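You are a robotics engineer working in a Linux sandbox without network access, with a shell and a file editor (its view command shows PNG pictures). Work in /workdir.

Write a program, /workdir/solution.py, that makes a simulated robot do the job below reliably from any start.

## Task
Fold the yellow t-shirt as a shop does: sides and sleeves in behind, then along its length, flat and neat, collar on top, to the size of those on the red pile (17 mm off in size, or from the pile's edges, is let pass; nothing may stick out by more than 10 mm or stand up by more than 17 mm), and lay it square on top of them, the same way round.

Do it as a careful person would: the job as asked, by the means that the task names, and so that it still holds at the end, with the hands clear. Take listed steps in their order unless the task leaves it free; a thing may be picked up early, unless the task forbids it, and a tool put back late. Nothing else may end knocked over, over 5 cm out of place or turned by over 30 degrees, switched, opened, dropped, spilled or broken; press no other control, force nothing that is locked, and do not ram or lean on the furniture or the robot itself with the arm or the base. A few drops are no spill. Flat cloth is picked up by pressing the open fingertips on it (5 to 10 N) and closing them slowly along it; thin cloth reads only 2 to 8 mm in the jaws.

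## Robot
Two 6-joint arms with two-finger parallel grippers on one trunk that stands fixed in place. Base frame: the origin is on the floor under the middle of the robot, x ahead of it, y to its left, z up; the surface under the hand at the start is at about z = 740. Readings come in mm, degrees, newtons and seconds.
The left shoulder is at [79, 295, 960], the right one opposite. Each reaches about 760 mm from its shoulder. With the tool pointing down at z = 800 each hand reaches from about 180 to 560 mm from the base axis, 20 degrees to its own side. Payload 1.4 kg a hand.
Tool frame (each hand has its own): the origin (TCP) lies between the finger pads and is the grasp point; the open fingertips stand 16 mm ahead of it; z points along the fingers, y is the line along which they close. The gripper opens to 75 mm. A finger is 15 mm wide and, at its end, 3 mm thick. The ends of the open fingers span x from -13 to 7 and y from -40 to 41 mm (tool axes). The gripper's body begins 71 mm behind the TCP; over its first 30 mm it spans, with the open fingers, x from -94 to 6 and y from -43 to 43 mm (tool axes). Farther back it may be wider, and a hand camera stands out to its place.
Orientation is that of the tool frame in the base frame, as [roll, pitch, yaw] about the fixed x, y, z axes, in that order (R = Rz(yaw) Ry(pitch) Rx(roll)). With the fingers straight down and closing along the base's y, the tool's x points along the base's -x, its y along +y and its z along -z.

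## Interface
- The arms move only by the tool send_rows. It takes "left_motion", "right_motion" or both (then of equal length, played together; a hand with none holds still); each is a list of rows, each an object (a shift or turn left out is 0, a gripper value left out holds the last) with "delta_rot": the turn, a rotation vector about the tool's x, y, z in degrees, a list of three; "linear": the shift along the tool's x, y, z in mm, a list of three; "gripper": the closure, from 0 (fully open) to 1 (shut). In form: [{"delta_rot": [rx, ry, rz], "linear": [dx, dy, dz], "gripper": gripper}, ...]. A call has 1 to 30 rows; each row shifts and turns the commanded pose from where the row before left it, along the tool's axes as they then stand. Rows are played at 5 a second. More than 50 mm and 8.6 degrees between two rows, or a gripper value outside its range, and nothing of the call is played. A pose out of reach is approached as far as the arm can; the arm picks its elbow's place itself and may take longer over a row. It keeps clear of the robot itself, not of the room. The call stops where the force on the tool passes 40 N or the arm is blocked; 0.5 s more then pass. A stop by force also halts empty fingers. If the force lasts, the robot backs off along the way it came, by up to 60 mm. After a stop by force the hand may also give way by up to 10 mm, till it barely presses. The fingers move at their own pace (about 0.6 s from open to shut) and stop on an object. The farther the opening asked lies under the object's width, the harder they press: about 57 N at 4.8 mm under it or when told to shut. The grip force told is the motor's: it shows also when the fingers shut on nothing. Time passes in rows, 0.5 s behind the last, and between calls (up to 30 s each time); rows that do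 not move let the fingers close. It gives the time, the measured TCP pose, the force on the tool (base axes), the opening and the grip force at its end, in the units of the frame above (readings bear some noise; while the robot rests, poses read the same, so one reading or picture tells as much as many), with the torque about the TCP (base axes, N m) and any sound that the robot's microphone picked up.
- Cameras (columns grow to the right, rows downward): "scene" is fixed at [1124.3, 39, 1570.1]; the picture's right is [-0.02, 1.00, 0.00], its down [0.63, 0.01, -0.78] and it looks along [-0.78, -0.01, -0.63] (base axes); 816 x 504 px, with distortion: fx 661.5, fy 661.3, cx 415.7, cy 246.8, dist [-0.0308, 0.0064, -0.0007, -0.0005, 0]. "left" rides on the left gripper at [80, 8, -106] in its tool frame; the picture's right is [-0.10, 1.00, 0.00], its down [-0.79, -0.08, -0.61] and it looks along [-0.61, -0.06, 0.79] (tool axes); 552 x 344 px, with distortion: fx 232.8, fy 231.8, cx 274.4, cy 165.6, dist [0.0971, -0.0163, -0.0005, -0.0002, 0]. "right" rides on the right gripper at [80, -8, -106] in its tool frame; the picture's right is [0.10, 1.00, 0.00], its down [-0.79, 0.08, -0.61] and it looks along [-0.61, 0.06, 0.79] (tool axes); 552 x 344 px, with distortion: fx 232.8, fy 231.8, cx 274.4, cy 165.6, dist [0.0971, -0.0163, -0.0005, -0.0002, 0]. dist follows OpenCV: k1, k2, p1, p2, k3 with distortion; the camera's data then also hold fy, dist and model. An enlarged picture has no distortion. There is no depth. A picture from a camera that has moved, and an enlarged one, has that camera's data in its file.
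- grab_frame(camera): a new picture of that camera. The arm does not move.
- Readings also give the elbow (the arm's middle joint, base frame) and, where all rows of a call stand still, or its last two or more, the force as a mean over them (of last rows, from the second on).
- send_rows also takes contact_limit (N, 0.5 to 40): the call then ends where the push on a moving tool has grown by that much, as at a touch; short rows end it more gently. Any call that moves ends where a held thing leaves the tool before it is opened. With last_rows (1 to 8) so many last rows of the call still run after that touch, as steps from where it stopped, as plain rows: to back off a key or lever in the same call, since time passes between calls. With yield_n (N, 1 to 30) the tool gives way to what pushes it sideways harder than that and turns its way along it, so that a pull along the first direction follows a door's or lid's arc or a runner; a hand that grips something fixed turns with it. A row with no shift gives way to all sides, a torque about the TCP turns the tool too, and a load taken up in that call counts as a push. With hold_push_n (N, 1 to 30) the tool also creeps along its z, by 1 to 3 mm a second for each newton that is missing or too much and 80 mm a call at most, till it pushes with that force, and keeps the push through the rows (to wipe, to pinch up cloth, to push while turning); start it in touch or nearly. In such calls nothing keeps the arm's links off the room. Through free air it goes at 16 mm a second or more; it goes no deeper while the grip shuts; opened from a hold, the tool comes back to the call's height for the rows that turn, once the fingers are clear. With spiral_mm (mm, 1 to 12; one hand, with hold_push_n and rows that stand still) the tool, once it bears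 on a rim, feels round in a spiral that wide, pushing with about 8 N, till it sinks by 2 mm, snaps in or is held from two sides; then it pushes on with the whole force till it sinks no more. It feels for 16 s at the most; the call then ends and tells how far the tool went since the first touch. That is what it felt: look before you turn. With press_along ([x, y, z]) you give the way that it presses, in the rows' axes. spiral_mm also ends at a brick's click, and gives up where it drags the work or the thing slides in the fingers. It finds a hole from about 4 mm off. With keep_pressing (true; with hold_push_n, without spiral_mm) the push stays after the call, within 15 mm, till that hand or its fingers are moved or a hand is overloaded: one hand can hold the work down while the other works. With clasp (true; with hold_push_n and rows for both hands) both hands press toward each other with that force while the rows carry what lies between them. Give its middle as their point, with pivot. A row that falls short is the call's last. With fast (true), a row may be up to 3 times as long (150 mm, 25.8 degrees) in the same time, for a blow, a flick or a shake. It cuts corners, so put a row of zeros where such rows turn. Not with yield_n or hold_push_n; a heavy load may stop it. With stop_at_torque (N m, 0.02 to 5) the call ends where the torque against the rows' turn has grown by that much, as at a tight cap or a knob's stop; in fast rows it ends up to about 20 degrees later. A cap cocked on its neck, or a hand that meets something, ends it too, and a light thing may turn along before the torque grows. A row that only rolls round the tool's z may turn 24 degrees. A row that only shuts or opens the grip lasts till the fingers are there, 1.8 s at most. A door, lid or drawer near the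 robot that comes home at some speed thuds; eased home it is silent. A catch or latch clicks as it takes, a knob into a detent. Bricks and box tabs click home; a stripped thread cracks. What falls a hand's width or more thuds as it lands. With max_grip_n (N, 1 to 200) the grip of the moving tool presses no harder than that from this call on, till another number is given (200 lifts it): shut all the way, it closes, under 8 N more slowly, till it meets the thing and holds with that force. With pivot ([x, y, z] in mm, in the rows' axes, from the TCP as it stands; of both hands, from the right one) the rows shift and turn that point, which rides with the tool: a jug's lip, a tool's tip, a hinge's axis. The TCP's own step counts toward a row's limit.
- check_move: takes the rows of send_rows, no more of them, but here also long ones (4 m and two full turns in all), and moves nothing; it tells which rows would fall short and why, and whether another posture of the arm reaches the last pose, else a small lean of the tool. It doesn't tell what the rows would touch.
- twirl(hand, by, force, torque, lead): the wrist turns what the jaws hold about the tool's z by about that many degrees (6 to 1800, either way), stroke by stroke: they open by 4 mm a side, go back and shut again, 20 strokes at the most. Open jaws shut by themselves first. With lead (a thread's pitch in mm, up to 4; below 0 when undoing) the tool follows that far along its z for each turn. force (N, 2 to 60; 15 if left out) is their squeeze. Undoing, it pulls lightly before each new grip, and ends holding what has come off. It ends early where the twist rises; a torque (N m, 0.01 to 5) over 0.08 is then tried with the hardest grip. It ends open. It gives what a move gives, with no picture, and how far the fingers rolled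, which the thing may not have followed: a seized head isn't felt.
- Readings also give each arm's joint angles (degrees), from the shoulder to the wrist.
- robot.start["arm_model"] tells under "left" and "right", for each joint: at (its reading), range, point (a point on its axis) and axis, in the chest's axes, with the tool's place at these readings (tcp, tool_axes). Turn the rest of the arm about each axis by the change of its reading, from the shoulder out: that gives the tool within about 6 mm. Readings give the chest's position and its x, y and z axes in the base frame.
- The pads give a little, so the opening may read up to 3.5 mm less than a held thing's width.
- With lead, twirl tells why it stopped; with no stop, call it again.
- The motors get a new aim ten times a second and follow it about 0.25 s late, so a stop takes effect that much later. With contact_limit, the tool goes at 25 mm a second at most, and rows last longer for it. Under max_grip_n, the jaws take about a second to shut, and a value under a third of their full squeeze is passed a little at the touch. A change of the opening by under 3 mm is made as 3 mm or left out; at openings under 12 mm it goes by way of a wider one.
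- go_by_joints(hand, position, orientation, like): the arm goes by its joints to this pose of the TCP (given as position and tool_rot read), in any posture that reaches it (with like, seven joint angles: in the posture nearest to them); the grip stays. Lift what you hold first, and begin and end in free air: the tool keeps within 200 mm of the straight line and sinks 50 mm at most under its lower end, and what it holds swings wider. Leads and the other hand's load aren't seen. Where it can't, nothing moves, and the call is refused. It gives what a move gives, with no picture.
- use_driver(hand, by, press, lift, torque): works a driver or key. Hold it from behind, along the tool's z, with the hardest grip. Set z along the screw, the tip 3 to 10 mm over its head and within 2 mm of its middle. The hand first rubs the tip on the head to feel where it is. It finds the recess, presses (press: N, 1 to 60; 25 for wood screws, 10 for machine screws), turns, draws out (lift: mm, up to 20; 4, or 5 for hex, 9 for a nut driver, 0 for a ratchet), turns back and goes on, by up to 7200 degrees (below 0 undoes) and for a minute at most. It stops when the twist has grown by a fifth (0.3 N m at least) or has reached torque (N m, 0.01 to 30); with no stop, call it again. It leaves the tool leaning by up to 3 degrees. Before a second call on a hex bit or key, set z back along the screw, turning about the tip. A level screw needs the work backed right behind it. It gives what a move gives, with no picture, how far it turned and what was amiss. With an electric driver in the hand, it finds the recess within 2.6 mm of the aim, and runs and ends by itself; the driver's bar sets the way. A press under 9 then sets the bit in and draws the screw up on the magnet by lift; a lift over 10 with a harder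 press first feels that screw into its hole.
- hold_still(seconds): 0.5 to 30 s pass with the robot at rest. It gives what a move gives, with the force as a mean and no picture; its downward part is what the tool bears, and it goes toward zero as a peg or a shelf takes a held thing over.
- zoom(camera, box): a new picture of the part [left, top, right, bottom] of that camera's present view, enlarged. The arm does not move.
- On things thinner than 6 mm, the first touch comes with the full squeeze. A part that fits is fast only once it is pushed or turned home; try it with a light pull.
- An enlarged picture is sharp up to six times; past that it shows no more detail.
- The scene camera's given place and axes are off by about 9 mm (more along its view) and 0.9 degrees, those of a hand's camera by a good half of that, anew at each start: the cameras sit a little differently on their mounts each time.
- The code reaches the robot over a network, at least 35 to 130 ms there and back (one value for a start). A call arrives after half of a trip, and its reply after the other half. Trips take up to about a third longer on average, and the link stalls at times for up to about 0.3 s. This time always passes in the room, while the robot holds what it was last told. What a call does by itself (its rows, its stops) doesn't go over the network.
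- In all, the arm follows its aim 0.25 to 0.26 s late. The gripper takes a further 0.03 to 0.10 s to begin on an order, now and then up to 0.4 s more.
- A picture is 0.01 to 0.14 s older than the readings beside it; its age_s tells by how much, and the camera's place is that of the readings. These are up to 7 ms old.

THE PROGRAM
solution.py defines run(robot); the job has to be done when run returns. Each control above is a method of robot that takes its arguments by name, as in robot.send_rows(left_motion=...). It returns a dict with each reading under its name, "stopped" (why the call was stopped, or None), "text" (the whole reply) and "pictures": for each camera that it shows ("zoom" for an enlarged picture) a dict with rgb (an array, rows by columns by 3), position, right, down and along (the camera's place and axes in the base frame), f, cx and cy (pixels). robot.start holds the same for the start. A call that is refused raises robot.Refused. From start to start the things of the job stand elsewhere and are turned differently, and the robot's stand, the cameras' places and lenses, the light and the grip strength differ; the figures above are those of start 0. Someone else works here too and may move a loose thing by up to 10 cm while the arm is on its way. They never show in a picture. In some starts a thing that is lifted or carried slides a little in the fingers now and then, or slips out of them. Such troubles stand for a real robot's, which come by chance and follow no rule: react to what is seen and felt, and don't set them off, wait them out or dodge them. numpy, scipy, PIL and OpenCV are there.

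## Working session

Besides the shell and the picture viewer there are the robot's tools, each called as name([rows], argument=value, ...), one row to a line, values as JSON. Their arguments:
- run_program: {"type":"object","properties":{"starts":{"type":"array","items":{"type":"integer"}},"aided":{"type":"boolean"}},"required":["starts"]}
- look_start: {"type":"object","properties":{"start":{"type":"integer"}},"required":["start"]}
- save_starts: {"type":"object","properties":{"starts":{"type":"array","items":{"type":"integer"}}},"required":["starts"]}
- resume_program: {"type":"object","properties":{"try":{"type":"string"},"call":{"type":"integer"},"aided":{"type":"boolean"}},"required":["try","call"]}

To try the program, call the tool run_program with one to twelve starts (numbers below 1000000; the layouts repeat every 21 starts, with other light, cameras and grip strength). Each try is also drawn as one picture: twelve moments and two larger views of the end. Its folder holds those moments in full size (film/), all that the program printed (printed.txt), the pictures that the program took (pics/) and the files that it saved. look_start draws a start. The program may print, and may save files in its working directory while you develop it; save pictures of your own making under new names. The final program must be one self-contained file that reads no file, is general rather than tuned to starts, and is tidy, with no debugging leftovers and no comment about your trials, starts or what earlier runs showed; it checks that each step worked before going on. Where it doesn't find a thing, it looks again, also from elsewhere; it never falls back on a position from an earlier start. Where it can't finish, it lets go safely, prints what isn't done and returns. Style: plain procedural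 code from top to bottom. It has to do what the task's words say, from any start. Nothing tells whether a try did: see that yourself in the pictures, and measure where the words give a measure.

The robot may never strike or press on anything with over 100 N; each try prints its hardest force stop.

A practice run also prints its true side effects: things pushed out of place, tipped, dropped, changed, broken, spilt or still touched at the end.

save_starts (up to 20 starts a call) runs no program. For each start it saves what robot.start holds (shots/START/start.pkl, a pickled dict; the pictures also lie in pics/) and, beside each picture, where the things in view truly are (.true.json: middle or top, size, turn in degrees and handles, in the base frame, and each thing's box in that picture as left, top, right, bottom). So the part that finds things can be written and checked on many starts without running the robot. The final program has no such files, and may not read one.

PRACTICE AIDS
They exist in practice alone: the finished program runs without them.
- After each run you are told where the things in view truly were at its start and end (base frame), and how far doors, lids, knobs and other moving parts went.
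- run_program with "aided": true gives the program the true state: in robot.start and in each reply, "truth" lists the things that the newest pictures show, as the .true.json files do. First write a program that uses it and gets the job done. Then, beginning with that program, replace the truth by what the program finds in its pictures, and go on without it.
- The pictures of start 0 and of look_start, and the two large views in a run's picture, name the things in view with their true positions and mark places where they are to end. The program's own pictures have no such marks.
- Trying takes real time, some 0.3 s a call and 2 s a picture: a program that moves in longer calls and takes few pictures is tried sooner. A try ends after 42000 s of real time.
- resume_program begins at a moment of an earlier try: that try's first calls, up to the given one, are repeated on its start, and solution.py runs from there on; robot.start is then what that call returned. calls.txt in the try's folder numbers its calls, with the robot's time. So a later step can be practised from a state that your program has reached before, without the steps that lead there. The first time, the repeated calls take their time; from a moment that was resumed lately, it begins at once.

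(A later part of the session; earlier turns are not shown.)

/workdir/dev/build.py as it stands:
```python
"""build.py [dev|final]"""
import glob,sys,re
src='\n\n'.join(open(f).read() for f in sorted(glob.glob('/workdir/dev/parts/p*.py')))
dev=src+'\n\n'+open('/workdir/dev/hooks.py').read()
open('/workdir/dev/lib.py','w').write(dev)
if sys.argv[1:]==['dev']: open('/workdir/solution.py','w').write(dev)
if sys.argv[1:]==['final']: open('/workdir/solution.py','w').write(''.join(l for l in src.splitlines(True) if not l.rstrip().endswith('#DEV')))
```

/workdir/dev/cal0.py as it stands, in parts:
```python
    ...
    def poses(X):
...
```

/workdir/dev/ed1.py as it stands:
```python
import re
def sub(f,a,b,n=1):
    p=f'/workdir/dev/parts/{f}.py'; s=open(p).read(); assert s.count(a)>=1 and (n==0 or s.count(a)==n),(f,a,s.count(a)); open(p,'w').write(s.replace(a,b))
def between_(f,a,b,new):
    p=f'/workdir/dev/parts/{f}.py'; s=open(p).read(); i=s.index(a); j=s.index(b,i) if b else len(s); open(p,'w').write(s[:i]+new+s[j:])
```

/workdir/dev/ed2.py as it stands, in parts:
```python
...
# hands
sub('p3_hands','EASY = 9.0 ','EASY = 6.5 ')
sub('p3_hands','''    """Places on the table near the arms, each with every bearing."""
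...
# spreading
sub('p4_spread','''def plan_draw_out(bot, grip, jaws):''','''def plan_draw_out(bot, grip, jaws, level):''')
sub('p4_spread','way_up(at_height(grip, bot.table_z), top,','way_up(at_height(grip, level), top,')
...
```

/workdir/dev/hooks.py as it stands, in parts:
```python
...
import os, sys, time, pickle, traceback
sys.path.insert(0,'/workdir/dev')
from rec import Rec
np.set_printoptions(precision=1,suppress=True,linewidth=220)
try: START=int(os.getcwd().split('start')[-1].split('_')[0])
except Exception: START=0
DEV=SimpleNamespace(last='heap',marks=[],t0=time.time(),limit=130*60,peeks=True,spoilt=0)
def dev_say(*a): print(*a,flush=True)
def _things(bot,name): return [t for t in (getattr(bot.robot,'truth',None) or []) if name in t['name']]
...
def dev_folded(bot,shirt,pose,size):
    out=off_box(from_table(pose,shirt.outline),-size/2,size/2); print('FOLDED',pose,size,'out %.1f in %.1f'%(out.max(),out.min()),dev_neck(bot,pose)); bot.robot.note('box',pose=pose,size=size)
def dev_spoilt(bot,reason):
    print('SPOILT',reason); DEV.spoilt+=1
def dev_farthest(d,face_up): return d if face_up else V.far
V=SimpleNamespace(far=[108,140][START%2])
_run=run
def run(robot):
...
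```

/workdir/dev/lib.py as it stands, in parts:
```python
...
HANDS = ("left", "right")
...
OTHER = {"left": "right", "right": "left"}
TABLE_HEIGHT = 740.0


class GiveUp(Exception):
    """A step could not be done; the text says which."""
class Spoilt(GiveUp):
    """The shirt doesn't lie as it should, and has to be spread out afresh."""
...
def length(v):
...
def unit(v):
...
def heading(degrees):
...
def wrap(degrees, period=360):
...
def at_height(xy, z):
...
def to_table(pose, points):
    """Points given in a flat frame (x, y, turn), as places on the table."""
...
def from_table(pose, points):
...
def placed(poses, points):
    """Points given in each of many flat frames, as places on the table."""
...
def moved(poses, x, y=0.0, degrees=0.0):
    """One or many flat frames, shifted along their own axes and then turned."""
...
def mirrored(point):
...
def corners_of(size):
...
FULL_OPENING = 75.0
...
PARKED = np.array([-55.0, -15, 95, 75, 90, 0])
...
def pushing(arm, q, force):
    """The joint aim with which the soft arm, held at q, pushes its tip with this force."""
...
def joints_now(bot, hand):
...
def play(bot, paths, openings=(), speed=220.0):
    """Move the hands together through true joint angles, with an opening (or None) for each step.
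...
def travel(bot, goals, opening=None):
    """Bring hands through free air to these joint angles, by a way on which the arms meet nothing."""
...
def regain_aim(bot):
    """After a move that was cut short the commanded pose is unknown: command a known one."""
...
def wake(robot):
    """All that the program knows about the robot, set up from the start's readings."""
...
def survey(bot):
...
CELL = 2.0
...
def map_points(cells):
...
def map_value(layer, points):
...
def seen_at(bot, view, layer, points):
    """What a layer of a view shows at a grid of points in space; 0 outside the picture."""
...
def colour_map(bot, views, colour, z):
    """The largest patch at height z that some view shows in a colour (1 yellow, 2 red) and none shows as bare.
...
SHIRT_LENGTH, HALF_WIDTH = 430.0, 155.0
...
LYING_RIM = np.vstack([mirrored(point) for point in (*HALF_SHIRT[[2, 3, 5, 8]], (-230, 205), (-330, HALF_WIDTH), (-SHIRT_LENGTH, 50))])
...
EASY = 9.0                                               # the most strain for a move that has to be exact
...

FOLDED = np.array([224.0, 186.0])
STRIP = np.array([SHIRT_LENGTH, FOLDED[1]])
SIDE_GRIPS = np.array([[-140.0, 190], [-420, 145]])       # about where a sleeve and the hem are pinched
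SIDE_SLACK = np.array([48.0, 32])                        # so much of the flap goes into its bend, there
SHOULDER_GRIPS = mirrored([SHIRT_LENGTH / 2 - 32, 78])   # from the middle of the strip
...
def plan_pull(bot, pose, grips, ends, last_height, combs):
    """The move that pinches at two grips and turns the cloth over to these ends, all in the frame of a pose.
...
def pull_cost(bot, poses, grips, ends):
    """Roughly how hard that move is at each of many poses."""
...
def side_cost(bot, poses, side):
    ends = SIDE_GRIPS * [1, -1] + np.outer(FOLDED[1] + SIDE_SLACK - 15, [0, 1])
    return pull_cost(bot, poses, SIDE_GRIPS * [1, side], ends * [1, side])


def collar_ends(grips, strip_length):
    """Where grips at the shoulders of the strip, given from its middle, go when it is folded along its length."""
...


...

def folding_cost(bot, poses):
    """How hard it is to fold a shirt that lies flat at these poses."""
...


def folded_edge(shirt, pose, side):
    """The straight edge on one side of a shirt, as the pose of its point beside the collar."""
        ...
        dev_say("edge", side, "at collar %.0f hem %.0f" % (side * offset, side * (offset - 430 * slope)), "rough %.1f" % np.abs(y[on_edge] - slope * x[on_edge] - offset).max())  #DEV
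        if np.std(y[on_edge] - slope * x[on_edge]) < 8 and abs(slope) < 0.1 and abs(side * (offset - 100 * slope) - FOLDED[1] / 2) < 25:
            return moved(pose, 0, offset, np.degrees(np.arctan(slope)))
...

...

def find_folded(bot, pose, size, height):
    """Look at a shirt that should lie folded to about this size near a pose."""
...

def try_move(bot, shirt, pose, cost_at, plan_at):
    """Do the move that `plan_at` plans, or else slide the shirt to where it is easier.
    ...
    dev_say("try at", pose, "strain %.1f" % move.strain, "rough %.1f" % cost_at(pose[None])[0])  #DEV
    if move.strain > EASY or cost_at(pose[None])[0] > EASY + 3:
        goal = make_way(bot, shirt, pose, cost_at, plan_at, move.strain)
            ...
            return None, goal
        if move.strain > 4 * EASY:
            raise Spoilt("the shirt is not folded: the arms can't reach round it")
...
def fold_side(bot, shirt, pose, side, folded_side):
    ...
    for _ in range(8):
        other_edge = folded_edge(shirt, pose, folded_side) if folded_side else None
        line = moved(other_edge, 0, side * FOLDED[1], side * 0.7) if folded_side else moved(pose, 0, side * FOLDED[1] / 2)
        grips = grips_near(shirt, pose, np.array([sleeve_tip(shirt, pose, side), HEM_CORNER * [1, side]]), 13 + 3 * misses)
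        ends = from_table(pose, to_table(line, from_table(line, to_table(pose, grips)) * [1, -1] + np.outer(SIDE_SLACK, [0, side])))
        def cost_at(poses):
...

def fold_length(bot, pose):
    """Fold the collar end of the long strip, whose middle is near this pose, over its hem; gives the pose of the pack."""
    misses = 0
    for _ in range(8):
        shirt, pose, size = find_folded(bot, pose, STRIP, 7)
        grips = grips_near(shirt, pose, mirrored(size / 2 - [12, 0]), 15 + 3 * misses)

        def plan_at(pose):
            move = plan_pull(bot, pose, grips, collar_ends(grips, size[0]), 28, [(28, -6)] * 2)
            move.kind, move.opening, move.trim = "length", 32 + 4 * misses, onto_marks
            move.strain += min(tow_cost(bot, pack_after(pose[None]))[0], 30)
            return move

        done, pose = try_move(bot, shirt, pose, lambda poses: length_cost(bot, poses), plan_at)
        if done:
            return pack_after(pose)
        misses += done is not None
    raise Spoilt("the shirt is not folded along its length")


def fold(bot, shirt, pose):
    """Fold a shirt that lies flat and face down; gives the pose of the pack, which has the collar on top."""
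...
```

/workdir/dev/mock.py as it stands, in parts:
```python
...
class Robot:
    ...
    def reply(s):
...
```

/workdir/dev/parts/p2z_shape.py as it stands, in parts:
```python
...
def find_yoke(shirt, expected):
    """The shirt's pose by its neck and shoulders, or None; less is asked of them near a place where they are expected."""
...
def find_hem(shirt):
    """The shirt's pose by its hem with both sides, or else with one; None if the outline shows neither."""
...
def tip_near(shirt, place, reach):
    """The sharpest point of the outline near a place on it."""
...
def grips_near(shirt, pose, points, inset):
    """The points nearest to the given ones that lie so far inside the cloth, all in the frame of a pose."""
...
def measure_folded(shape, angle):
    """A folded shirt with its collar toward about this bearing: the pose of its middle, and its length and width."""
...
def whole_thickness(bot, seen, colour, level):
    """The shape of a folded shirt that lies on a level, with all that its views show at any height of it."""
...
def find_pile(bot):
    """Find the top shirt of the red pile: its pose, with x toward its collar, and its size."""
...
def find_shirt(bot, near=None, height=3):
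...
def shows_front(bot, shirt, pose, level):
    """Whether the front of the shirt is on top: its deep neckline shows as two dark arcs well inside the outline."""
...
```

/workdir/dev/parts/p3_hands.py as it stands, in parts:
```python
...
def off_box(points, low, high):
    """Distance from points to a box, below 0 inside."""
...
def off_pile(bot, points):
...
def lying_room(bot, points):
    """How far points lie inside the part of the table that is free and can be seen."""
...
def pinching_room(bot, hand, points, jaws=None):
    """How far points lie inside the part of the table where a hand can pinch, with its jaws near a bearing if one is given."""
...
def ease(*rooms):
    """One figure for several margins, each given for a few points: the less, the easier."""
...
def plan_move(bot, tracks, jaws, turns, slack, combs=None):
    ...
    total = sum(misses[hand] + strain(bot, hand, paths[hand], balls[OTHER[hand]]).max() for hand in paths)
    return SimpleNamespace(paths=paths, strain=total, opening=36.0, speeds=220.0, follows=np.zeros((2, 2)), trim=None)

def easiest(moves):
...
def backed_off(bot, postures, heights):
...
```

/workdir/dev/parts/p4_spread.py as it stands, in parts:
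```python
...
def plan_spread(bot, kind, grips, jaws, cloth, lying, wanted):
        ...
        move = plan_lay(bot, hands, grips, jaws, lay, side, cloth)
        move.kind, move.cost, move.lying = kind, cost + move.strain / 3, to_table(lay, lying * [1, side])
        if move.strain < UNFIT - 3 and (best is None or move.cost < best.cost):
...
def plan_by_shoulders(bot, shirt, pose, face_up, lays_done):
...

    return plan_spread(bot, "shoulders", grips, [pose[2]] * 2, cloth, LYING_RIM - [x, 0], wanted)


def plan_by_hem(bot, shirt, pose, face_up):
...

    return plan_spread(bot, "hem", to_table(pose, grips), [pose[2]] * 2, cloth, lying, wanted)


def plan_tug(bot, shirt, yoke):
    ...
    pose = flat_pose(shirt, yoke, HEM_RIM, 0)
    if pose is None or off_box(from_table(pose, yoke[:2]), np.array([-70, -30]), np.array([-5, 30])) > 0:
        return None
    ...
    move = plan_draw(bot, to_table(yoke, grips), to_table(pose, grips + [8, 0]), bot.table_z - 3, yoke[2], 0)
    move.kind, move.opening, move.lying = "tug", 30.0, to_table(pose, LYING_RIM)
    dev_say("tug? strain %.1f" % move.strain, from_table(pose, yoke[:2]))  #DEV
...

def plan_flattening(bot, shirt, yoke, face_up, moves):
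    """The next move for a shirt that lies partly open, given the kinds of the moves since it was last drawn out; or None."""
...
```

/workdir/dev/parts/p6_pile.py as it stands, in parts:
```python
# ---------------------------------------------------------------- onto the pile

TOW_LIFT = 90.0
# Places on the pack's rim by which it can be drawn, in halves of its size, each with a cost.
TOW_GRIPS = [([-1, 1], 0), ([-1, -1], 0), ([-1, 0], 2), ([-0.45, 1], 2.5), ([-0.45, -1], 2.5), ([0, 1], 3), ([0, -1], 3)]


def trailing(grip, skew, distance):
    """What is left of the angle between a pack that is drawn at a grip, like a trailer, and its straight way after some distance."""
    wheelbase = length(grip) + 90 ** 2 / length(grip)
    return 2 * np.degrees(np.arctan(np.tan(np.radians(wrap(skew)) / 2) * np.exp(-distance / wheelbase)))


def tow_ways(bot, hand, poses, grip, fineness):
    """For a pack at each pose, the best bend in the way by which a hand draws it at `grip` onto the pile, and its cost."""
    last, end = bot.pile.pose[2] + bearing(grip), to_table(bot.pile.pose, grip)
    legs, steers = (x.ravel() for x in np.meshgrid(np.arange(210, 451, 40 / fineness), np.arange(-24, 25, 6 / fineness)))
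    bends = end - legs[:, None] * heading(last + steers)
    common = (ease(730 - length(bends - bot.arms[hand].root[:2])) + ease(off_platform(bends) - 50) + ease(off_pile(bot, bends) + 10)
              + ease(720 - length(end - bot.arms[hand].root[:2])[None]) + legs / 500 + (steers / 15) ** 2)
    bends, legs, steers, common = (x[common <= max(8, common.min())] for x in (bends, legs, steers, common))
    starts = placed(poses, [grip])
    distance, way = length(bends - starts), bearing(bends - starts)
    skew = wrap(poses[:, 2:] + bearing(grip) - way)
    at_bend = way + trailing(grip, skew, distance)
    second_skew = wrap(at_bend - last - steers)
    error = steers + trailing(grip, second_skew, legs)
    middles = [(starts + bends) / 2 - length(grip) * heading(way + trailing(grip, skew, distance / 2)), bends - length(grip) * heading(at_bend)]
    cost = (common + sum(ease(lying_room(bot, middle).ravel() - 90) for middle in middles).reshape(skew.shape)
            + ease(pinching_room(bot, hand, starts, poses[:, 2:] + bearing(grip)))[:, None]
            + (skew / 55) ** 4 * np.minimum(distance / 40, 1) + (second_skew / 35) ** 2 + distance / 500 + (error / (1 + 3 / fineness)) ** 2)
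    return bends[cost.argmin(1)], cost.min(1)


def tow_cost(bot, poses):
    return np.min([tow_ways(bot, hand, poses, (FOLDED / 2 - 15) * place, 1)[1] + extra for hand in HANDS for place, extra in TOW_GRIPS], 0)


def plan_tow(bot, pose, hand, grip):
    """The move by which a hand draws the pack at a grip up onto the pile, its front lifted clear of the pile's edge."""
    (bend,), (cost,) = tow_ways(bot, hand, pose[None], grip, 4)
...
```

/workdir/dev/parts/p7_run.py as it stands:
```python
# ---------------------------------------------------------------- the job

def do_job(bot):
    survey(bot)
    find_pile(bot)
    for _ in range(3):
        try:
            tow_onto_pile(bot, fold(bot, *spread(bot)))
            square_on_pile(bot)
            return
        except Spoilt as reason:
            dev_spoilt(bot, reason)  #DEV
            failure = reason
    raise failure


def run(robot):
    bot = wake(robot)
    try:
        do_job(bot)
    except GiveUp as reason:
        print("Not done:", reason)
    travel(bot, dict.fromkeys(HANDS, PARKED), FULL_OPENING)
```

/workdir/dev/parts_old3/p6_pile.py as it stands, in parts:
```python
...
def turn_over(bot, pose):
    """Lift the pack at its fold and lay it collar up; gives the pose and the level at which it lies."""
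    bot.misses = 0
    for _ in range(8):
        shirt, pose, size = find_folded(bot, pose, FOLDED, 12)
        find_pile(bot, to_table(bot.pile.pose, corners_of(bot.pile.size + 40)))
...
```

```bash
cd /workdir/dev; cat > ed3.py <<'E'
from ed1 import *
sub('p3_hands','follows=np.zeros((2, 2)), trim=None)','follows=np.zeros((2, 2)), trim=None,\n                           neck=None, face_up=None)')
sub('p4_spread','move.kind, move.cost, move.lying = kind, cost + move.strain / 3, to_table(lay, lying * [1, side])','move.kind, move.side, move.cost, move.lying = kind, side, cost + move.strain / 3, to_table(lay, lying * [1, side])')
sub('p4_spread','''    return plan_spread(bot, "shoulders", grips, [pose[2]] * 2, cloth, LYING_RIM - [x, 0], wanted)
''','''    move = plan_spread(bot, "shoulders", grips, [pose[2]] * 2, cloth, LYING_RIM - [x, 0], wanted)
    if move:
        move.neck, move.face_up = moved(move.lay, -x)[:2], face_up != (move.side < 0)
    return move
''')
sub('p4_spread','''    return plan_spread(bot, "hem", to_table(pose, grips), [pose[2]] * 2, cloth, lying, wanted)
''','''    move = plan_spread(bot, "hem", to_table(pose, grips), [pose[2]] * 2, cloth, lying, wanted)
    if move:
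        move.neck, move.face_up = moved(move.lay, -415)[:2], None if face_up is None else face_up != (move.side > 0)
    return move
''')
sub('p4_spread','np.array([-5, 30])','np.array([-14, 30])')
sub('p4_spread','move.kind, move.opening, move.lying = "tug", 30.0, to_table(pose, LYING_RIM)','move.kind, move.opening, move.lying, move.neck, move.face_up = "tug", 30.0, to_table(pose, LYING_RIM), pose[:2], False')
between_('p4_spread','def plan_flattening(',None,'''def plan_next_lay(bot, shirt, yoke, face_up, moves):
    """The lay by the shoulders or the hem for a shirt that lies partly open, after these kinds of moves; None if there is none."""
    move = yoke is not None and moves.count("shoulders") < 3 and plan_by_shoulders(bot, shirt, yoke, face_up, moves.count("shoulders"))
    if not move and moves.count("hem") < 3:
        hem = find_hem(shirt)
        move = hem is not None and plan_by_hem(bot, shirt, hem, face_up)
    return move


def spread(bot):
    """Work on the shirt till it lies flat and face down; gives it and its pose."""
    shirt, last, moves = find_shirt(bot, None, 8), None, []
    while bot.reply["time_s"] < PATIENCE:
        move = plan_off_pile(bot, shirt)
        if not move and len(shirt.points) * CELL ** 2 > 65000:
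            yoke, face_up = find_yoke(shirt, last and last.neck), last and last.face_up
            if yoke is not None:
                face_up = shows_front(bot, shirt, yoke, bot.table_z + 3)
            if yoke is not None and not face_up:
                move = moves.count("tug") < 3 and moves[-2:] != ["tug"] * 2 and plan_tug(bot, shirt, yoke)
                pose = None if move else ready_pose(shirt, yoke, 1.5 * max(len(moves) - 3, 0))
                if pose is not None:
                    return shirt, pose
            move = move or plan_next_lay(bot, shirt, yoke, face_up, moves)
        if not move and last and last.kind == "line":
            along = from_table(last.lay, shirt.outline)[:, 0]
            move = np.ptp(along) > 360 and plan_by_ends(bot, shirt, [tip_near(shirt, shirt.outline[i], 25) for i in (along.argmax(), along.argmin())])
        move = move or plan_line(bot, shirt, last)
        if not move:
            raise GiveUp("the shirt is not spread out: no hand can lift it")
        last = move if carry_out(bot, move) else None
        moves = [] if move.kind == "line" else moves + [move.kind]
        shirt = find_shirt(bot, move.lying if last else np.vstack([move.lying, shirt.outline[::20]]))
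    raise GiveUp("the shirt is not spread out")
''')
sub('p0_head','TABLE_HEIGHT = 740.0\n','TABLE_HEIGHT = 740.0\nPATIENCE = 1900.0                                        # seconds, after which no more is tried\n')

# folding
sub('p5_fold','''FOLDED = np.array([224.0, 186.0])
STRIP = np.array([SHIRT_LENGTH, FOLDED[1]])
''','')
sub('p5_fold','np.outer(FOLDED[1] + SIDE_SLACK - 15, [0, 1])','np.outer(bot.pile.size[1] + SIDE_SLACK - 15, [0, 1])')
between_('p5_fold','def collar_ends(','def folding_cost(','''def collar_ends(bot, grips, strip_length):
    """Where grips at the shoulders of the strip, given from its middle, go when it is folded along its length."""
    return grips * [-1, 1] + [strip_length - 2 * (bot.pile.size[0] - 3), 0]


def pack_after(bot, strips):
    """The poses of the pack that strips with their middles at these poses give."""
    return moved(strips, SHIRT_LENGTH / 2 - 1.5 * bot.pile.size[0] - 5, 0, 180)


def pack_price(bot, packs):
    """What it adds to the work that the pack lies at these poses; it can be slid, and turned a little, at a price."""
    aside = from_table(bot.pile.pose, packs[:, :2])[:, 1]
    sliding = 1.5 + (wrap(packs[:, 2] - bot.pile.pose[2]) / 25) ** 2 + np.maximum(210 - np.abs(aside), 0) / 30
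    return ease(lying_room(bot, placed(packs, corners_of(bot.pile.size)))) + np.minimum(0.4 * tow_cost(bot, packs), sliding)


def length_cost(bot, strips):
    """Roughly how hard it is to fold strips at these poses along their length and to bring the pack to the pile."""
    return pull_cost(bot, strips, SHOULDER_GRIPS, collar_ends(bot, SHOULDER_GRIPS, SHIRT_LENGTH)) + pack_price(bot, pack_after(bot, strips))


def strip_price(bot, poses):
    """What it adds to the work that the shirt lies at these poses when its sides are in; it can be slid, at a price."""
    return np.minimum(0.3 * length_cost(bot, moved(poses, -SHIRT_LENGTH / 2)), 2 + np.abs(wrap(poses[:, 2] - bot.pile.pose[2] - 180)) / 120)


''')
sub('p5_fold','def folded_edge(shirt, pose, side):','def folded_edge(bot, shirt, pose, side):')
sub('p5_fold','- FOLDED[1] / 2) < 25','- bot.pile.size[1] / 2) < 25')
sub('p5_fold','other_edge = folded_edge(shirt, pose, folded_side)','other_edge = folded_edge(bot, shirt, pose, folded_side)')
sub('p5_fold','''        line = moved(other_edge, 0, side * FOLDED[1], side * 0.7) if folded_side else moved(pose, 0, side * FOLDED[1] / 2)
''','''        line = moved(other_edge, 0, side * width, side * 0.7) if folded_side else moved(pose, 0, side * width / 2)
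''')
sub('p5_fold','''    misses = 0
    for _ in range(8):
        other_edge''','''    misses, width = 0, bot.pile.size[1]
    for _ in range(8):
        other_edge''')
between_('p5_fold','def find_folded(','def try_move(','''def find_strip(bot, pose):
    """Look at the shirt, which should lie near a pose with both sides in; gives it with the pose of its middle and its size."""
    wanted = np.array([SHIRT_LENGTH, bot.pile.size[1]])
    strip = find_shirt(bot, to_table(pose, corners_of(wanted + 40)), 7)
    pose, size = measure_folded(strip, pose[2])
    dev_folded(bot, strip, pose, size)  #DEV
    if (np.abs(size - wanted) > [45, 22]).any():
        raise Spoilt("the sides are not folded in to the pile's width")
    return strip, pose, size


''')
between_('p5_fold','def fold_length(','def fold(','''def fold_length(bot, pose):
    """Fold the collar end of the long strip, whose middle is near this pose, over its hem; gives the pose of the pack."""
    misses = 0
    for _ in range(8):
        strip, pose, size = find_strip(bot, pose)
        grips = grips_near(strip, pose, mirrored(size / 2 - [12, 0]), 15 + 3 * misses)

        def plan_at(pose):
            move = plan_pull(bot, pose, grips, collar_ends(bot, grips, size[0]), 28, [(28, -6)] * 2)
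            move.kind, move.opening, move.trim = "length", 32 + 4 * misses, onto_marks
            move.strain += 0.7 * pack_price(bot, pack_after(bot, pose[None]))[0]
            return move

        done, pose = try_move(bot, strip, pose, lambda poses: length_cost(bot, poses), plan_at)
        if done:
            return pack_after(bot, pose)
        misses += done is not None
    raise Spoilt("the shirt is not folded along its length")


''')
sub('p5_fold','cost_at(pose[None])[0] > EASY + 3','cost_at(pose[None])[0] > EASY + 5')
sub('p5_fold','move.strain > 4 * EASY','move.strain > 5 * EASY')
open('/workdir/dev/parts/p6_pile.py','w').write('''# ---------------------------------------------------------------- onto the pile

BITE = 9.0                                               # a pinch so near the pack's edge takes all its layers
# Places on the pack's rim by which it can be nudged, in halves of its size.
NUDGE_GRIPS = np.array([[-1, y] for y in (-0.75, -0.4, 0, 0.4, 0.75)] + [[x, y] for x in (-0.5, -0.1, 0.35) for y in (-1, 1)])


def find_pack(bot, pose, level):
    """Look at the folded shirt, which should lie on a level near a pose; gives it with its pose and its size."""
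    seen = find_shirt(bot, to_table(pose, corners_of(bot.pile.size + 40)), level + 12 - bot.table_z)
    pack = whole_thickness(bot, seen, 1, level)
    pose, size = measure_folded(pack, pose[2])
    dev_folded(bot, pack, pose, size)  #DEV
    if (size - bot.pile.size > [30, 30]).any() or (size - bot.pile.size < [-45, -22]).any():
        raise Spoilt("the shirt is not folded to the pile's size")
    return pack, pose, size


def tow_grips(bot, poses):
    """Where packs at these poses have to be pinched, in their own frame, so that they follow straight to the pile."""
    ahead, aside = from_table(bot.pile.pose, poses[:, :2]).T
    return np.c_[-12 - 70 * ahead / np.maximum(np.abs(aside), 1), -np.sign(aside) * (bot.pile.size[1] / 2 - BITE)]


def tow_cost(bot, poses):
    """Roughly how hard it is to draw packs at these poses onto the pile. They should lie beside it, a little ahead."""
    grips = tow_grips(bot, poses)
    starts, ends = moved(poses, grips[:, :1], grips[:, 1:])[:, :2], to_table(bot.pile.pose, grips)
    reach = np.min([ease(pinching_room(bot, hand, starts, poses[:, 2] + 90) + 15, 735 - length(ends - bot.arms[hand].root[:2]))
                    for hand in HANDS], 0)
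    gap = np.abs(from_table(bot.pile.pose, poses[:, :2])[:, 1]) - bot.pile.size[1]
    return reach + ((grips[:, 0] + 45) / 25) ** 2 + ((gap - 55) / 50) ** 2 + (wrap(poses[:, 2] - bot.pile.pose[2]) / 5) ** 2


def plan_tow(bot, pose, grip):
    """The move by which a hand draws the pack up onto the pile, with the pinched side lifted clear of the pile's edge.

    The pack creeps toward its collar on the way, which is allowed for.
    """
    start, end = to_table(pose, grip), to_table(bot.pile.pose, grip - [9, 0])
    total = max(length(end - start), 170)
    gone = np.r_[0, 0, np.linspace(15, total - 50, 6), total - np.array([31, 19, 7, 0])]
    heights = np.r_[-PILE_HEIGHT, -17, np.interp(gone[2:-4], [15, 55, 110, total - 50], [12, 42, 72, 85]), 81, 64, 42, 14]
    track = at_height(start + np.outer(gone / total, end - start), bot.pile.top + heights)
    turns = wrap(bot.pile.pose[2] - pose[2]) * gone / total
    move = easiest(plan_move(bot, {hand: track}, {hand: pose[2] + 90}, turns, (12, 8)) for hand in HANDS)
    move.kind, move.opening, move.follows, move.trim = "tow", 50.0, np.eye(2), onto_marks
    move.strain += 0.7 * tow_cost(bot, pose[None])[0]
    return move


def tow_onto_pile(bot, pose):
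    """Bring the pack, which lies near this pose, beside the pile and then onto it."""
    find_pile(bot)
    misses = 0
    for _ in range(8):
        pack, pose, size = find_pack(bot, pose, bot.table_z)
        pose = moved(pose, max(bot.pile.size[0] - size[0], 0) / 2)       # a collar that is turned up falls back on the way

        def plan_at(at):
            return plan_tow(bot, at, grips_near(pack, pose, tow_grips(bot, at[None]) * [1, 1.3], BITE + 2 * misses)[0])

        done, goal = try_move(bot, pack, pose, lambda poses: tow_cost(bot, poses), plan_at)
        if done:
            return
        misses, pose = misses + (done is not None), goal
    raise Spoilt("the folded shirt is not on the pile")


def plan_nudge(bot, pack, pose, size):
    """The short pull at its rim that brings the pack most nearly square on the pile; None if none helps.

    Drawn at a grip, the pack turns as a trailer does.
    """
    corners = corners_of(size)
    wanted = from_table(pose, to_table(bot.pile.pose, corners)) - corners
    pulls = np.mgrid[-70:71:2, -70:71:2].reshape(2, -1).T.astype(float)
    options = []
    for grip, place in zip(grips_near(pack, pose, size / 2 * NUDGE_GRIPS, BITE), NUDGE_GRIPS):
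        turns = (grip[0] * pulls[:, 1] - grip[1] * pulls[:, 0]) / (85 ** 2 + length(grip) ** 2)
        left = wanted - pulls[:, None] - turns[:, None, None] * ((corners - grip)[:, ::-1] * [-1, 1])
        errors = np.sqrt((left ** 2).sum(-1).mean(1)) + 1000 * (unit(pulls) @ unit(grip) < 0.2)
        options.append((errors.min(), grip, pulls[errors.argmin()], 0 if place[0] == -1 else 90))
    for error, grip, pull, across in sorted(options, key=lambda option: option[0]):
        if error < 0.8 * np.sqrt((wanted ** 2).sum(1).mean()) and off_pile(bot, to_table(pose, grip)) < -8:
            start, end = to_table(pose, [grip, grip + pull])
            move = plan_draw(bot, [start], [end], bot.pile.top, pose[2] + across, wrap(bot.pile.pose[2] - pose[2]))
            move.kind, move.opening, move.trim = "nudge", 46.0, onto_marks
            dev_say("nudge", grip, pull, "left %.1f" % error, "strain %.1f" % move.strain)  #DEV
            if move.strain < 2 * EASY:
                return move


def heights_of(bot, pack, pose):
    """Points of the pack on the pile with their heights above it: where the pattern of the cloth agrees between the views."""
    def blur(layers, width):
        return ndimage.gaussian_filter(layers, (0, width, width)[-layers.ndim:])

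    grid = to_table(pose, np.moveaxis(np.mgrid[-130:131:2, -110:111:2], 0, -1))
    lights = [np.log(view.rgb[..., :2].mean(-1, dtype=np.float32) + 4) for view in pack.views]
    levels, agreement = np.arange(0, 71, 2.0), []
    for z in levels:
        points = at_height(grid, bot.pile.top + z).astype(np.float32)
        seen = np.array([seen_at(bot, view, view.masks, points)[..., 1] > 127 for view in pack.views], np.float32)
        light = seen * [seen_at(bot, view, light, points) for view, light in zip(pack.views, lights)]
        pattern = seen * (blur(light, 0.7) / (blur(seen, 0.7) + 1e-6) - blur(light, 3) / (blur(seen, 3) + 1e-6))
        pattern /= np.sqrt(blur(pattern ** 2, 5) + 1e-5)
        agreement.append(blur(pattern.sum(0) ** 2 - (pattern ** 2).sum(0), 5) / (blur(seen.sum(0) ** 2 - seen.sum(0), 5) + 0.5))
    sure = (np.max(agreement, 0) > 0.3) & (map_value(pack.distance, grid) < -8)
    heights = levels[np.argmax(agreement, 0)]
    patches, _ = ndimage.label(sure & (ndimage.morphological_gradient(heights, 3) < 9))
    kept = (patches > 0) & (np.bincount(patches.ravel())[patches] > 400)
    return at_height(grid[kept], heights[kept])


def pat(bot, place, jaws):
    """Press the half-open fingertips on a place of the pack."""
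    track = at_height(np.array([place, place]), bot.pile.top + np.array([4, 9]))
    move = easiest(plan_move(bot, {hand: track}, {hand: jaws}, np.zeros(2), (25, 30)) for hand in HANDS)
    ways = move.strain < 2 * EASY and come_down(bot, move.paths, (45, 12), 40)
    dev_say("PAT", from_table(bot.pile.pose, place), "strain %.1f" % move.strain)  #DEV
    if ways:
        (hand, path), = move.paths.items()
        play(bot, {hand: ways[hand] + [path[0]] + [pushing(bot.arms[hand], path[0], [0, 0, -force]) for force in (3, 6, 6)]}, speed=200)
        regain_aim(bot)
        play(bot, backed_off(bot, {hand: joints_now(bot, hand)}, (1, 40, 110)), speed=np.array([200, 200, 400]))


def pat_down(bot, pose, points):
    """Pat the highest few of these points of the pack, where they stand up. Tells whether any did."""
    points = points[points[:, 2] > HIGHEST - 6] if len(points) else points
    for count in range(3):
        if not len(points):
            return count > 0
        peak = points[points[:, 2] >= points[:, 2].max() - 2][:, :2]
        peak = peak[length(peak - peak.mean(0)).argmin()]
        x, y = np.clip(from_table(bot.pile.pose, peak), 20 - bot.pile.size / 2, bot.pile.size / 2 - 20)
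        jaws = 90 * (np.abs(x) - np.abs(y) > 19)
        x, y = np.clip([x, y], 20 + 15 * np.abs(heading(jaws)) - bot.pile.size / 2, bot.pile.size / 2 - 20 - 15 * np.abs(heading(jaws)))
        pat(bot, to_table(bot.pile.pose, [x, y]), pose[2] + jaws)
        points = points[length(points[:, :2] - peak) > 50]
    return True


def faults_of(bot, pack, pose, size, points):
    """What is amiss with the pack on the pile, of which these points of its top are known."""
    corners = from_table(bot.pile.pose, to_table(pose, corners_of(size)))
    red = map_points(np.argwhere(colour_map(bot, pack.views, 2, bot.pile.top - 10) & (pack.distance > 30)))
    checks = {"it is not of the pile's size": np.abs(size - bot.pile.size).max() > 15,
              "it is not square on the pile": np.abs(corners - corners_of(bot.pile.size)).max() > 16 or len(red) > 300,
              "cloth sticks out": off_box(from_table(pose, pack.outline), -size / 2, size / 2).max() > 10,
              "cloth stands up": (points[:, 2] > HIGHEST + 4).sum() > 20,
              "the collar is not on top": not shows_front(bot, pack, moved(pose, size[0] / 2 - 4), bot.pile.top + 15)}
    dev_verdict(bot, pack, pose, size, points, corners, red)  #DEV
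    return [fault for fault, found in checks.items() if found]


def tidy_on_pile(bot):
    """Nudge the pack till it lies square on the pile, and pat it flat; gives what is then still amiss."""
    nudges = pats = 0
    while True:
        pack, pose, size = find_pack(bot, bot.pile.pose, bot.pile.top)
        off = np.abs(from_table(bot.pile.pose, to_table(pose, corners_of(size))) - corners_of(size)).max()
        dev_say("ON PILE", from_table(bot.pile.pose, pose[:2]), "turn %.1f" % wrap(pose[2] - bot.pile.pose[2]), "size", size, "off %.1f" % off)  #DEV
        move = off > 9 + nudges and nudges < 5 and plan_nudge(bot, pack, pose, size)
        if move:
            carry_out(bot, move)
            nudges += 1
            continue
        points = heights_of(bot, pack, pose)
        dev_heights(bot, pose, points)  #DEV
        if pats == 2 or not pat_down(bot, pose, points):
            return faults_of(bot, pack, pose, size, points)
        pats += 1
''')
sub('p6_pile','BITE = 9.0 ','HIGHEST = PILE_HEIGHT / 2 + 17                           # above the pile, for any part of the pack\nBITE = 9.0 ')
open('/workdir/dev/parts/p7_run.py','w').write('''# ---------------------------------------------------------------- the job

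def do_job(bot):
    """Spread, fold and stack the shirt, afresh while it doesn't come out well and there is time; gives what is amiss at the end."""
    survey(bot)
    find_pile(bot)
    while True:
        try:
            tow_onto_pile(bot, fold(bot, *spread(bot)))
            faults = tidy_on_pile(bot)
        except Spoilt as reason:
            faults = [str(reason)]
        dev_spoilt(bot, faults)  #DEV
        if not faults or bot.reply["time_s"] > PATIENCE - 400:
            return faults


def run(robot):
    bot = wake(robot)
    try:
        faults = do_job(bot)
    except (GiveUp, robot.Refused) as reason:
        faults = [str(reason)]
        let_go(bot, {hand: [] for hand in HANDS if holding(bot, hand)}) if any(holding(bot, hand) for hand in HANDS) else None
    print("Not done: " + "; ".join(faults) if faults else "The shirt is folded and lies on the pile.")
    travel(bot, dict.fromkeys(HANDS, PARKED), FULL_OPENING)
''')
sub('p7_run','''        let_go(bot, {hand: [] for hand in HANDS if holding(bot, hand)}) if any(holding(bot, hand) for hand in HANDS) else None
''','''        if any(holding(bot, hand) for hand in HANDS):
            let_go(bot, {hand: [] for hand in HANDS})
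''')
E
python3 ed3.py; python3 - <<'E'
p='/workdir/dev/hooks.py'; s=open(p).read()
s=s.replace("sys.path.insert(0,'/workdir/dev')\nfrom rec import Rec\n","")
s=s.replace("""def dev_spoilt(bot,reason):
    print('SPOILT',reason); DEV.spoilt+=1
def dev_farthest(d,face_up): return d if face_up else V.far
V=SimpleNamespace(far=[108,140][START%2])
""","""def dev_spoilt(bot,faults):
    print('SPOILT' if faults else 'DONE',*faults); DEV.spoilt+=1
def dev_heights(bot,pose,points):
    y=_things(bot,'yellow'); h=points[:,2]
    if len(h): print('HEIGHTS n',len(h),'median',np.median(h),'p99',np.percentile(h,99),'max',h.max(),'at',from_table(bot.pile.pose,points[h.argmax(),:2]),'true',y[0]['top_z']-782 if y else None)
    DEV.last='pats'
def dev_verdict(bot,pack,pose,size,points,corners,red):
    y=_things(bot,'yellow'); r=[t for t in _things(bot,'red') if t['centre'][2]>760]
    print('VERDICT size',size-bot.pile.size,'corners',(corners-corners_of(bot.pile.size)).ravel(),'out %.1f'%off_box(from_table(pose,pack.outline),-size/2,size/2).max(),'red',len(red))
    if y and r:
        P=np.r_[r[0]['centre'][:2],r[0]['yaw']+90.]; print('   true corners',from_table(P,np.array(y[0]['corners'])[:,:2]).ravel(),'neck',from_table(P,y[0]['neck'][:2]),'top',y[0]['top_z']-782)
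V=SimpleNamespace()
""").replace("limit=130*60","limit=200*60")
open(p,'w').write(s)
p='/workdir/dev/build.py'; s=open(p).read()
s=s.replace("dev=src+'\\n\\n'+open('/workdir/dev/hooks.py').read()","rec=open('/workdir/dev/rec.py').read(); rec=rec[rec.index('import time'):rec.index('def load')]\ndev=src+'\\n\\n'+rec+open('/workdir/dev/hooks.py').read()")
open(p,'w').write(s)
E
python3 build.py; ./py -c "import lib" 2>&1 | tail -3; cat py; grep -n "FOLDED\|STRIP\|find_folded" parts/*
```

```text
#!/bin/sh
PYTHONPATH=$PYTHONPATH:/workdir/dev exec python3 "$@"
```

```bash
cd /workdir/dev; ls; wc -l parts/*.py hooks.py rec.py mock.py build.py; cat build.py; cat hooks.py
```

```text
__pycache__
both.sh
build.py
cal0.py
cal1.py
cal2.py
collars.pkl
dbg.py
ed1.py
ed2.py
ed3.py
ex.py
ex2.py
hooks.py
kin.py
layouts.pkl
lib.py
mk16.py
mkset.py
mock.py
mot0.py
neckR.pkl
parts
parts_old1
parts_old2
parts_old3
parts_old4
parts_old5
peeks.py
py
rec.py
set016.pkl
setA.pkl
sets.py
sheet.py
show.py
show2.py
summ.py
t_carry.py
t_close.py
t_col.py
t_cuff.py
t_drag.py
t_face.py
t_face2.py
t_feas.py
t_fric.py
t_gap.py
t_height.py
t_held.py
t_hull.py
t_lay.py
t_lay2.py
t_layouts.py
t_match.py
t_neck.py
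t_neck2.py
t_new.py
t_pile.py
t_pile2.py
t_pile3.py
t_pile4.py
t_plan.py
t_pose.py
t_rec.py
t_rep.py
t_scene.py
t_set.py
t_sh.py
t_track.py
t_x3.py
t_x4.py
t_x5.py
t_x6.py
v.py
vis0.py
x1.py
x2.py
x3.py
x4.py
x5.py
x6.py
x7.py
x8.py
   110 parts/p0_head.py
   215 parts/p1_arm.py
   390 parts/p2_sight.py
   214 parts/p2z_shape.py
   403 parts/p3_hands.py
   253 parts/p4_spread.py
   208 parts/p5_fold.py
   175 parts/p6_pile.py
    27 parts/p7_run.py
    68 hooks.py
    39 rec.py
    71 mock.py
     8 build.py
  2181 total
"""build.py [dev|final]"""
import glob,sys,re
src='\n\n'.join(open(f).read() for f in sorted(glob.glob('/workdir/dev/parts/p*.py')))
rec=open('/workdir/dev/rec.py').read(); rec=rec[rec.index('import time'):rec.index('def load')]
dev=src+'\n\n'+rec+open('/workdir/dev/hooks.py').read()
open('/workdir/dev/lib.py','w').write(dev)
if sys.argv[1:]==['dev']: open('/workdir/solution.py','w').write(dev)
if sys.argv[1:]==['final']: open('/workdir/solution.py','w').write(''.join(l for l in src.splitlines(True) if not l.rstrip().endswith('#DEV')))
# ================= development hooks
import os, sys, time, pickle, traceback
np.set_printoptions(precision=1,suppress=True,linewidth=220)
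try: START=int(os.getcwd().split('start')[-1].split('_')[0])
except Exception: START=0
DEV=SimpleNamespace(last='heap',marks=[],t0=time.time(),limit=200*60,peeks=True,spoilt=0)
def dev_say(*a): print(*a,flush=True)
def _things(bot,name): return [t for t in (getattr(bot.robot,'truth',None) or []) if name in t['name']]
def slim(bot):
    return {k:v for k,v in vars(bot).items() if k in('errors','arms','scene_errors','table','table_z','pile','mounts','casts','fingertips')}|{'lenses':{h:{k:v for k,v in l.items() if k!='rgb'} for h,l in bot.lenses.items()}}
def dev_pile(bot): print('PILE',bot.pile.pose,bot.pile.size,[(t['centre'],t['yaw']) for t in _things(bot,'red')])
def dev_look(bot,shirt,height):
    bot.robot.note('look',what=DEV.last,bot=slim(bot),views=[{a:b for a,b in vars(v).items() if a not in('masks','rgb')} for v in shirt.views],outline=shirt.outline,truth=bot.robot.truth,marks=DEV.marks,height=height)
    y=_things(bot,'yellow'); print(f'LOOK #{bot.robot.n} after {DEV.last} t={(time.time()-DEV.t0)/60:.0f}min area',len(shirt.points)*4,'views',len(shirt.views),{k:y[0][k] for k in('centre','top_z')} if y else None,[t['centre'] for t in _things(bot,'red')] if height>40 else '',flush=True)
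    DEV.marks=[]
    if getattr(DEV,'check',None): print('   after release',edge_beyond(bot,shirt.views[1:],*DEV.check)); DEV.check=None
    if time.time()-DEV.t0>DEV.limit: raise GiveUp('dev time limit')
def dev_neck(bot,pose):
    y=_things(bot,'yellow'); return ('neck',from_table(pose,y[0]['neck'][:2])) if y else ''
def dev_truth_face(bot,pose):
    y=_things(bot,'yellow')
    if not y: return None
    c=from_table(pose,np.array(y[0]['own_corners'])[:,:2])[:,1]; return bool(c[3]>c[2])
def dev_face(bot,pose,picture,score):
    face=dev_truth_face(bot,pose); bot.robot.note('collar',picture=picture.astype('f2'),face=face,pose=pose,after=DEV.last,neck=dev_neck(bot,pose)); print('FACE truly','up' if face else 'down','score %.3f'%score,'WRONG' if face!=(score>0.042) else '',dev_neck(bot,pose))
def dev_edge(bot,side,x,y):
    bins=[(a,(x>=a)&(x<a+80)) for a in range(-420,-30,80)]; print('   edge pts',side,len(x),' '.join(f'{a+40}:{np.median(y[m]):.0f}({m.sum()})' for a,m in bins if m.any()))
def dev_line(line,side): DEV.line=line,side
def dev_trimmed(bot,move,marks,done):
    if done and move.trim:
        if move.kind=='side': move.trim(bot,marks); DEV.check=DEV.line
        print('   trimmed',{h:tip_now(bot,h)-m for h,m in marks.items()})
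def dev_move(bot,move):
    DEV.last=getattr(move,'kind','slide'); slide=DEV.last=='slide'
    P={h:tip_pose(bot.arms[h],p[[0,-1 if slide else -3]]) for h,p in move.paths.items()}; DEV.marks=[p for t,_ in P.values() for p in t]
    print('MOVE',DEV.last,'strain %.1f'%move.strain,'cost %.1f'%getattr(move,'cost',0),getattr(move,'lay',getattr(move,'goal','')),*[f"{h} {t[0]}->{t[1]} jaws {bearing(T[:,:,1])} lean {np.degrees(np.arccos(-T[:,2,2]))}" for h,(t,T) in P.items()],getattr(move,'dev',''),flush=True)
    bot.robot.note('move',kind=DEV.last,paths=move.paths)
def dev_note(bot,what,move):
    i={'missed':0,'got':0,'slid':-1}.get(what,-3)
    print('  ',what,*[f"{h} {tip_now(bot,h)-tip_pose(bot.arms[h],p[i])[0]} w{bot.reply[h+'_gripper_width']}" for h,p in move.paths.items()],bot.reply['stopped'] or '',flush=True)
    if what in('missed','lost'): DEV.last+=' '+what; print(bot.reply['text'][:400])
    if what in('laid','lost','missed','slid') and DEV.peeks:
        dev_peek(bot,np.mean([tip_now(bot,h) for h in move.paths],0),260,f'{DEV.last} {what}')
def dev_peek(bot,point,half,tag):
    lens=bot.robot.start['pictures']['scene']; v=SimpleNamespace(camera='scene',nudge=np.zeros(3),told=told_pose(lens)); W,H=816,504
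    C,A=camera_pose(bot,v); c=pixels_of(lens,(point-C)@A); r=lens['f']*half/length(point-C)*np.array([1,H/W]); c=np.clip(c,r,[W,H]-r)
    try: bot.robot.zoom(camera='scene',box=np.clip(np.r_[c-r,c+r],0,[W,H,W,H]).astype(int).tolist()); bot.robot.note('peek',tag=tag)
    except Exception as e: print('peek',e)
def dev_folded(bot,shirt,pose,size):
    out=off_box(from_table(pose,shirt.outline),-size/2,size/2); print('FOLDED',pose,size,'out %.1f in %.1f'%(out.max(),out.min()),dev_neck(bot,pose)); bot.robot.note('box',pose=pose,size=size)
def dev_spoilt(bot,faults):
    print('SPOILT' if faults else 'DONE',*faults); DEV.spoilt+=1
def dev_heights(bot,pose,points):
    y=_things(bot,'yellow'); h=points[:,2]
    if len(h): print('HEIGHTS n',len(h),'median',np.median(h),'p99',np.percentile(h,99),'max',h.max(),'at',from_table(bot.pile.pose,points[h.argmax(),:2]),'true',y[0]['top_z']-782 if y else None)
    DEV.last='pats'
def dev_verdict(bot,pack,pose,size,points,corners,red):
    y=_things(bot,'yellow'); r=[t for t in _things(bot,'red') if t['centre'][2]>760]
    print('VERDICT size',size-bot.pile.size,'corners',(corners-corners_of(bot.pile.size)).ravel(),'out %.1f'%off_box(from_table(pose,pack.outline),-size/2,size/2).max(),'red',len(red))
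    if y and r:
        P=np.r_[r[0]['centre'][:2],r[0]['yaw']+90.]; print('   true corners',from_table(P,np.array(y[0]['corners'])[:,:2]).ravel(),'neck',from_table(P,y[0]['neck'][:2]),'top',y[0]['top_z']-782)
V=SimpleNamespace()
_run=run
def run(robot):
    print(V)
    try: _run(Rec(robot))
    except Exception: traceback.print_exc(file=sys.stdout)
    print('END cpu',time.process_time(),'min',(time.time()-DEV.t0)/60); print(' '*3000)
```

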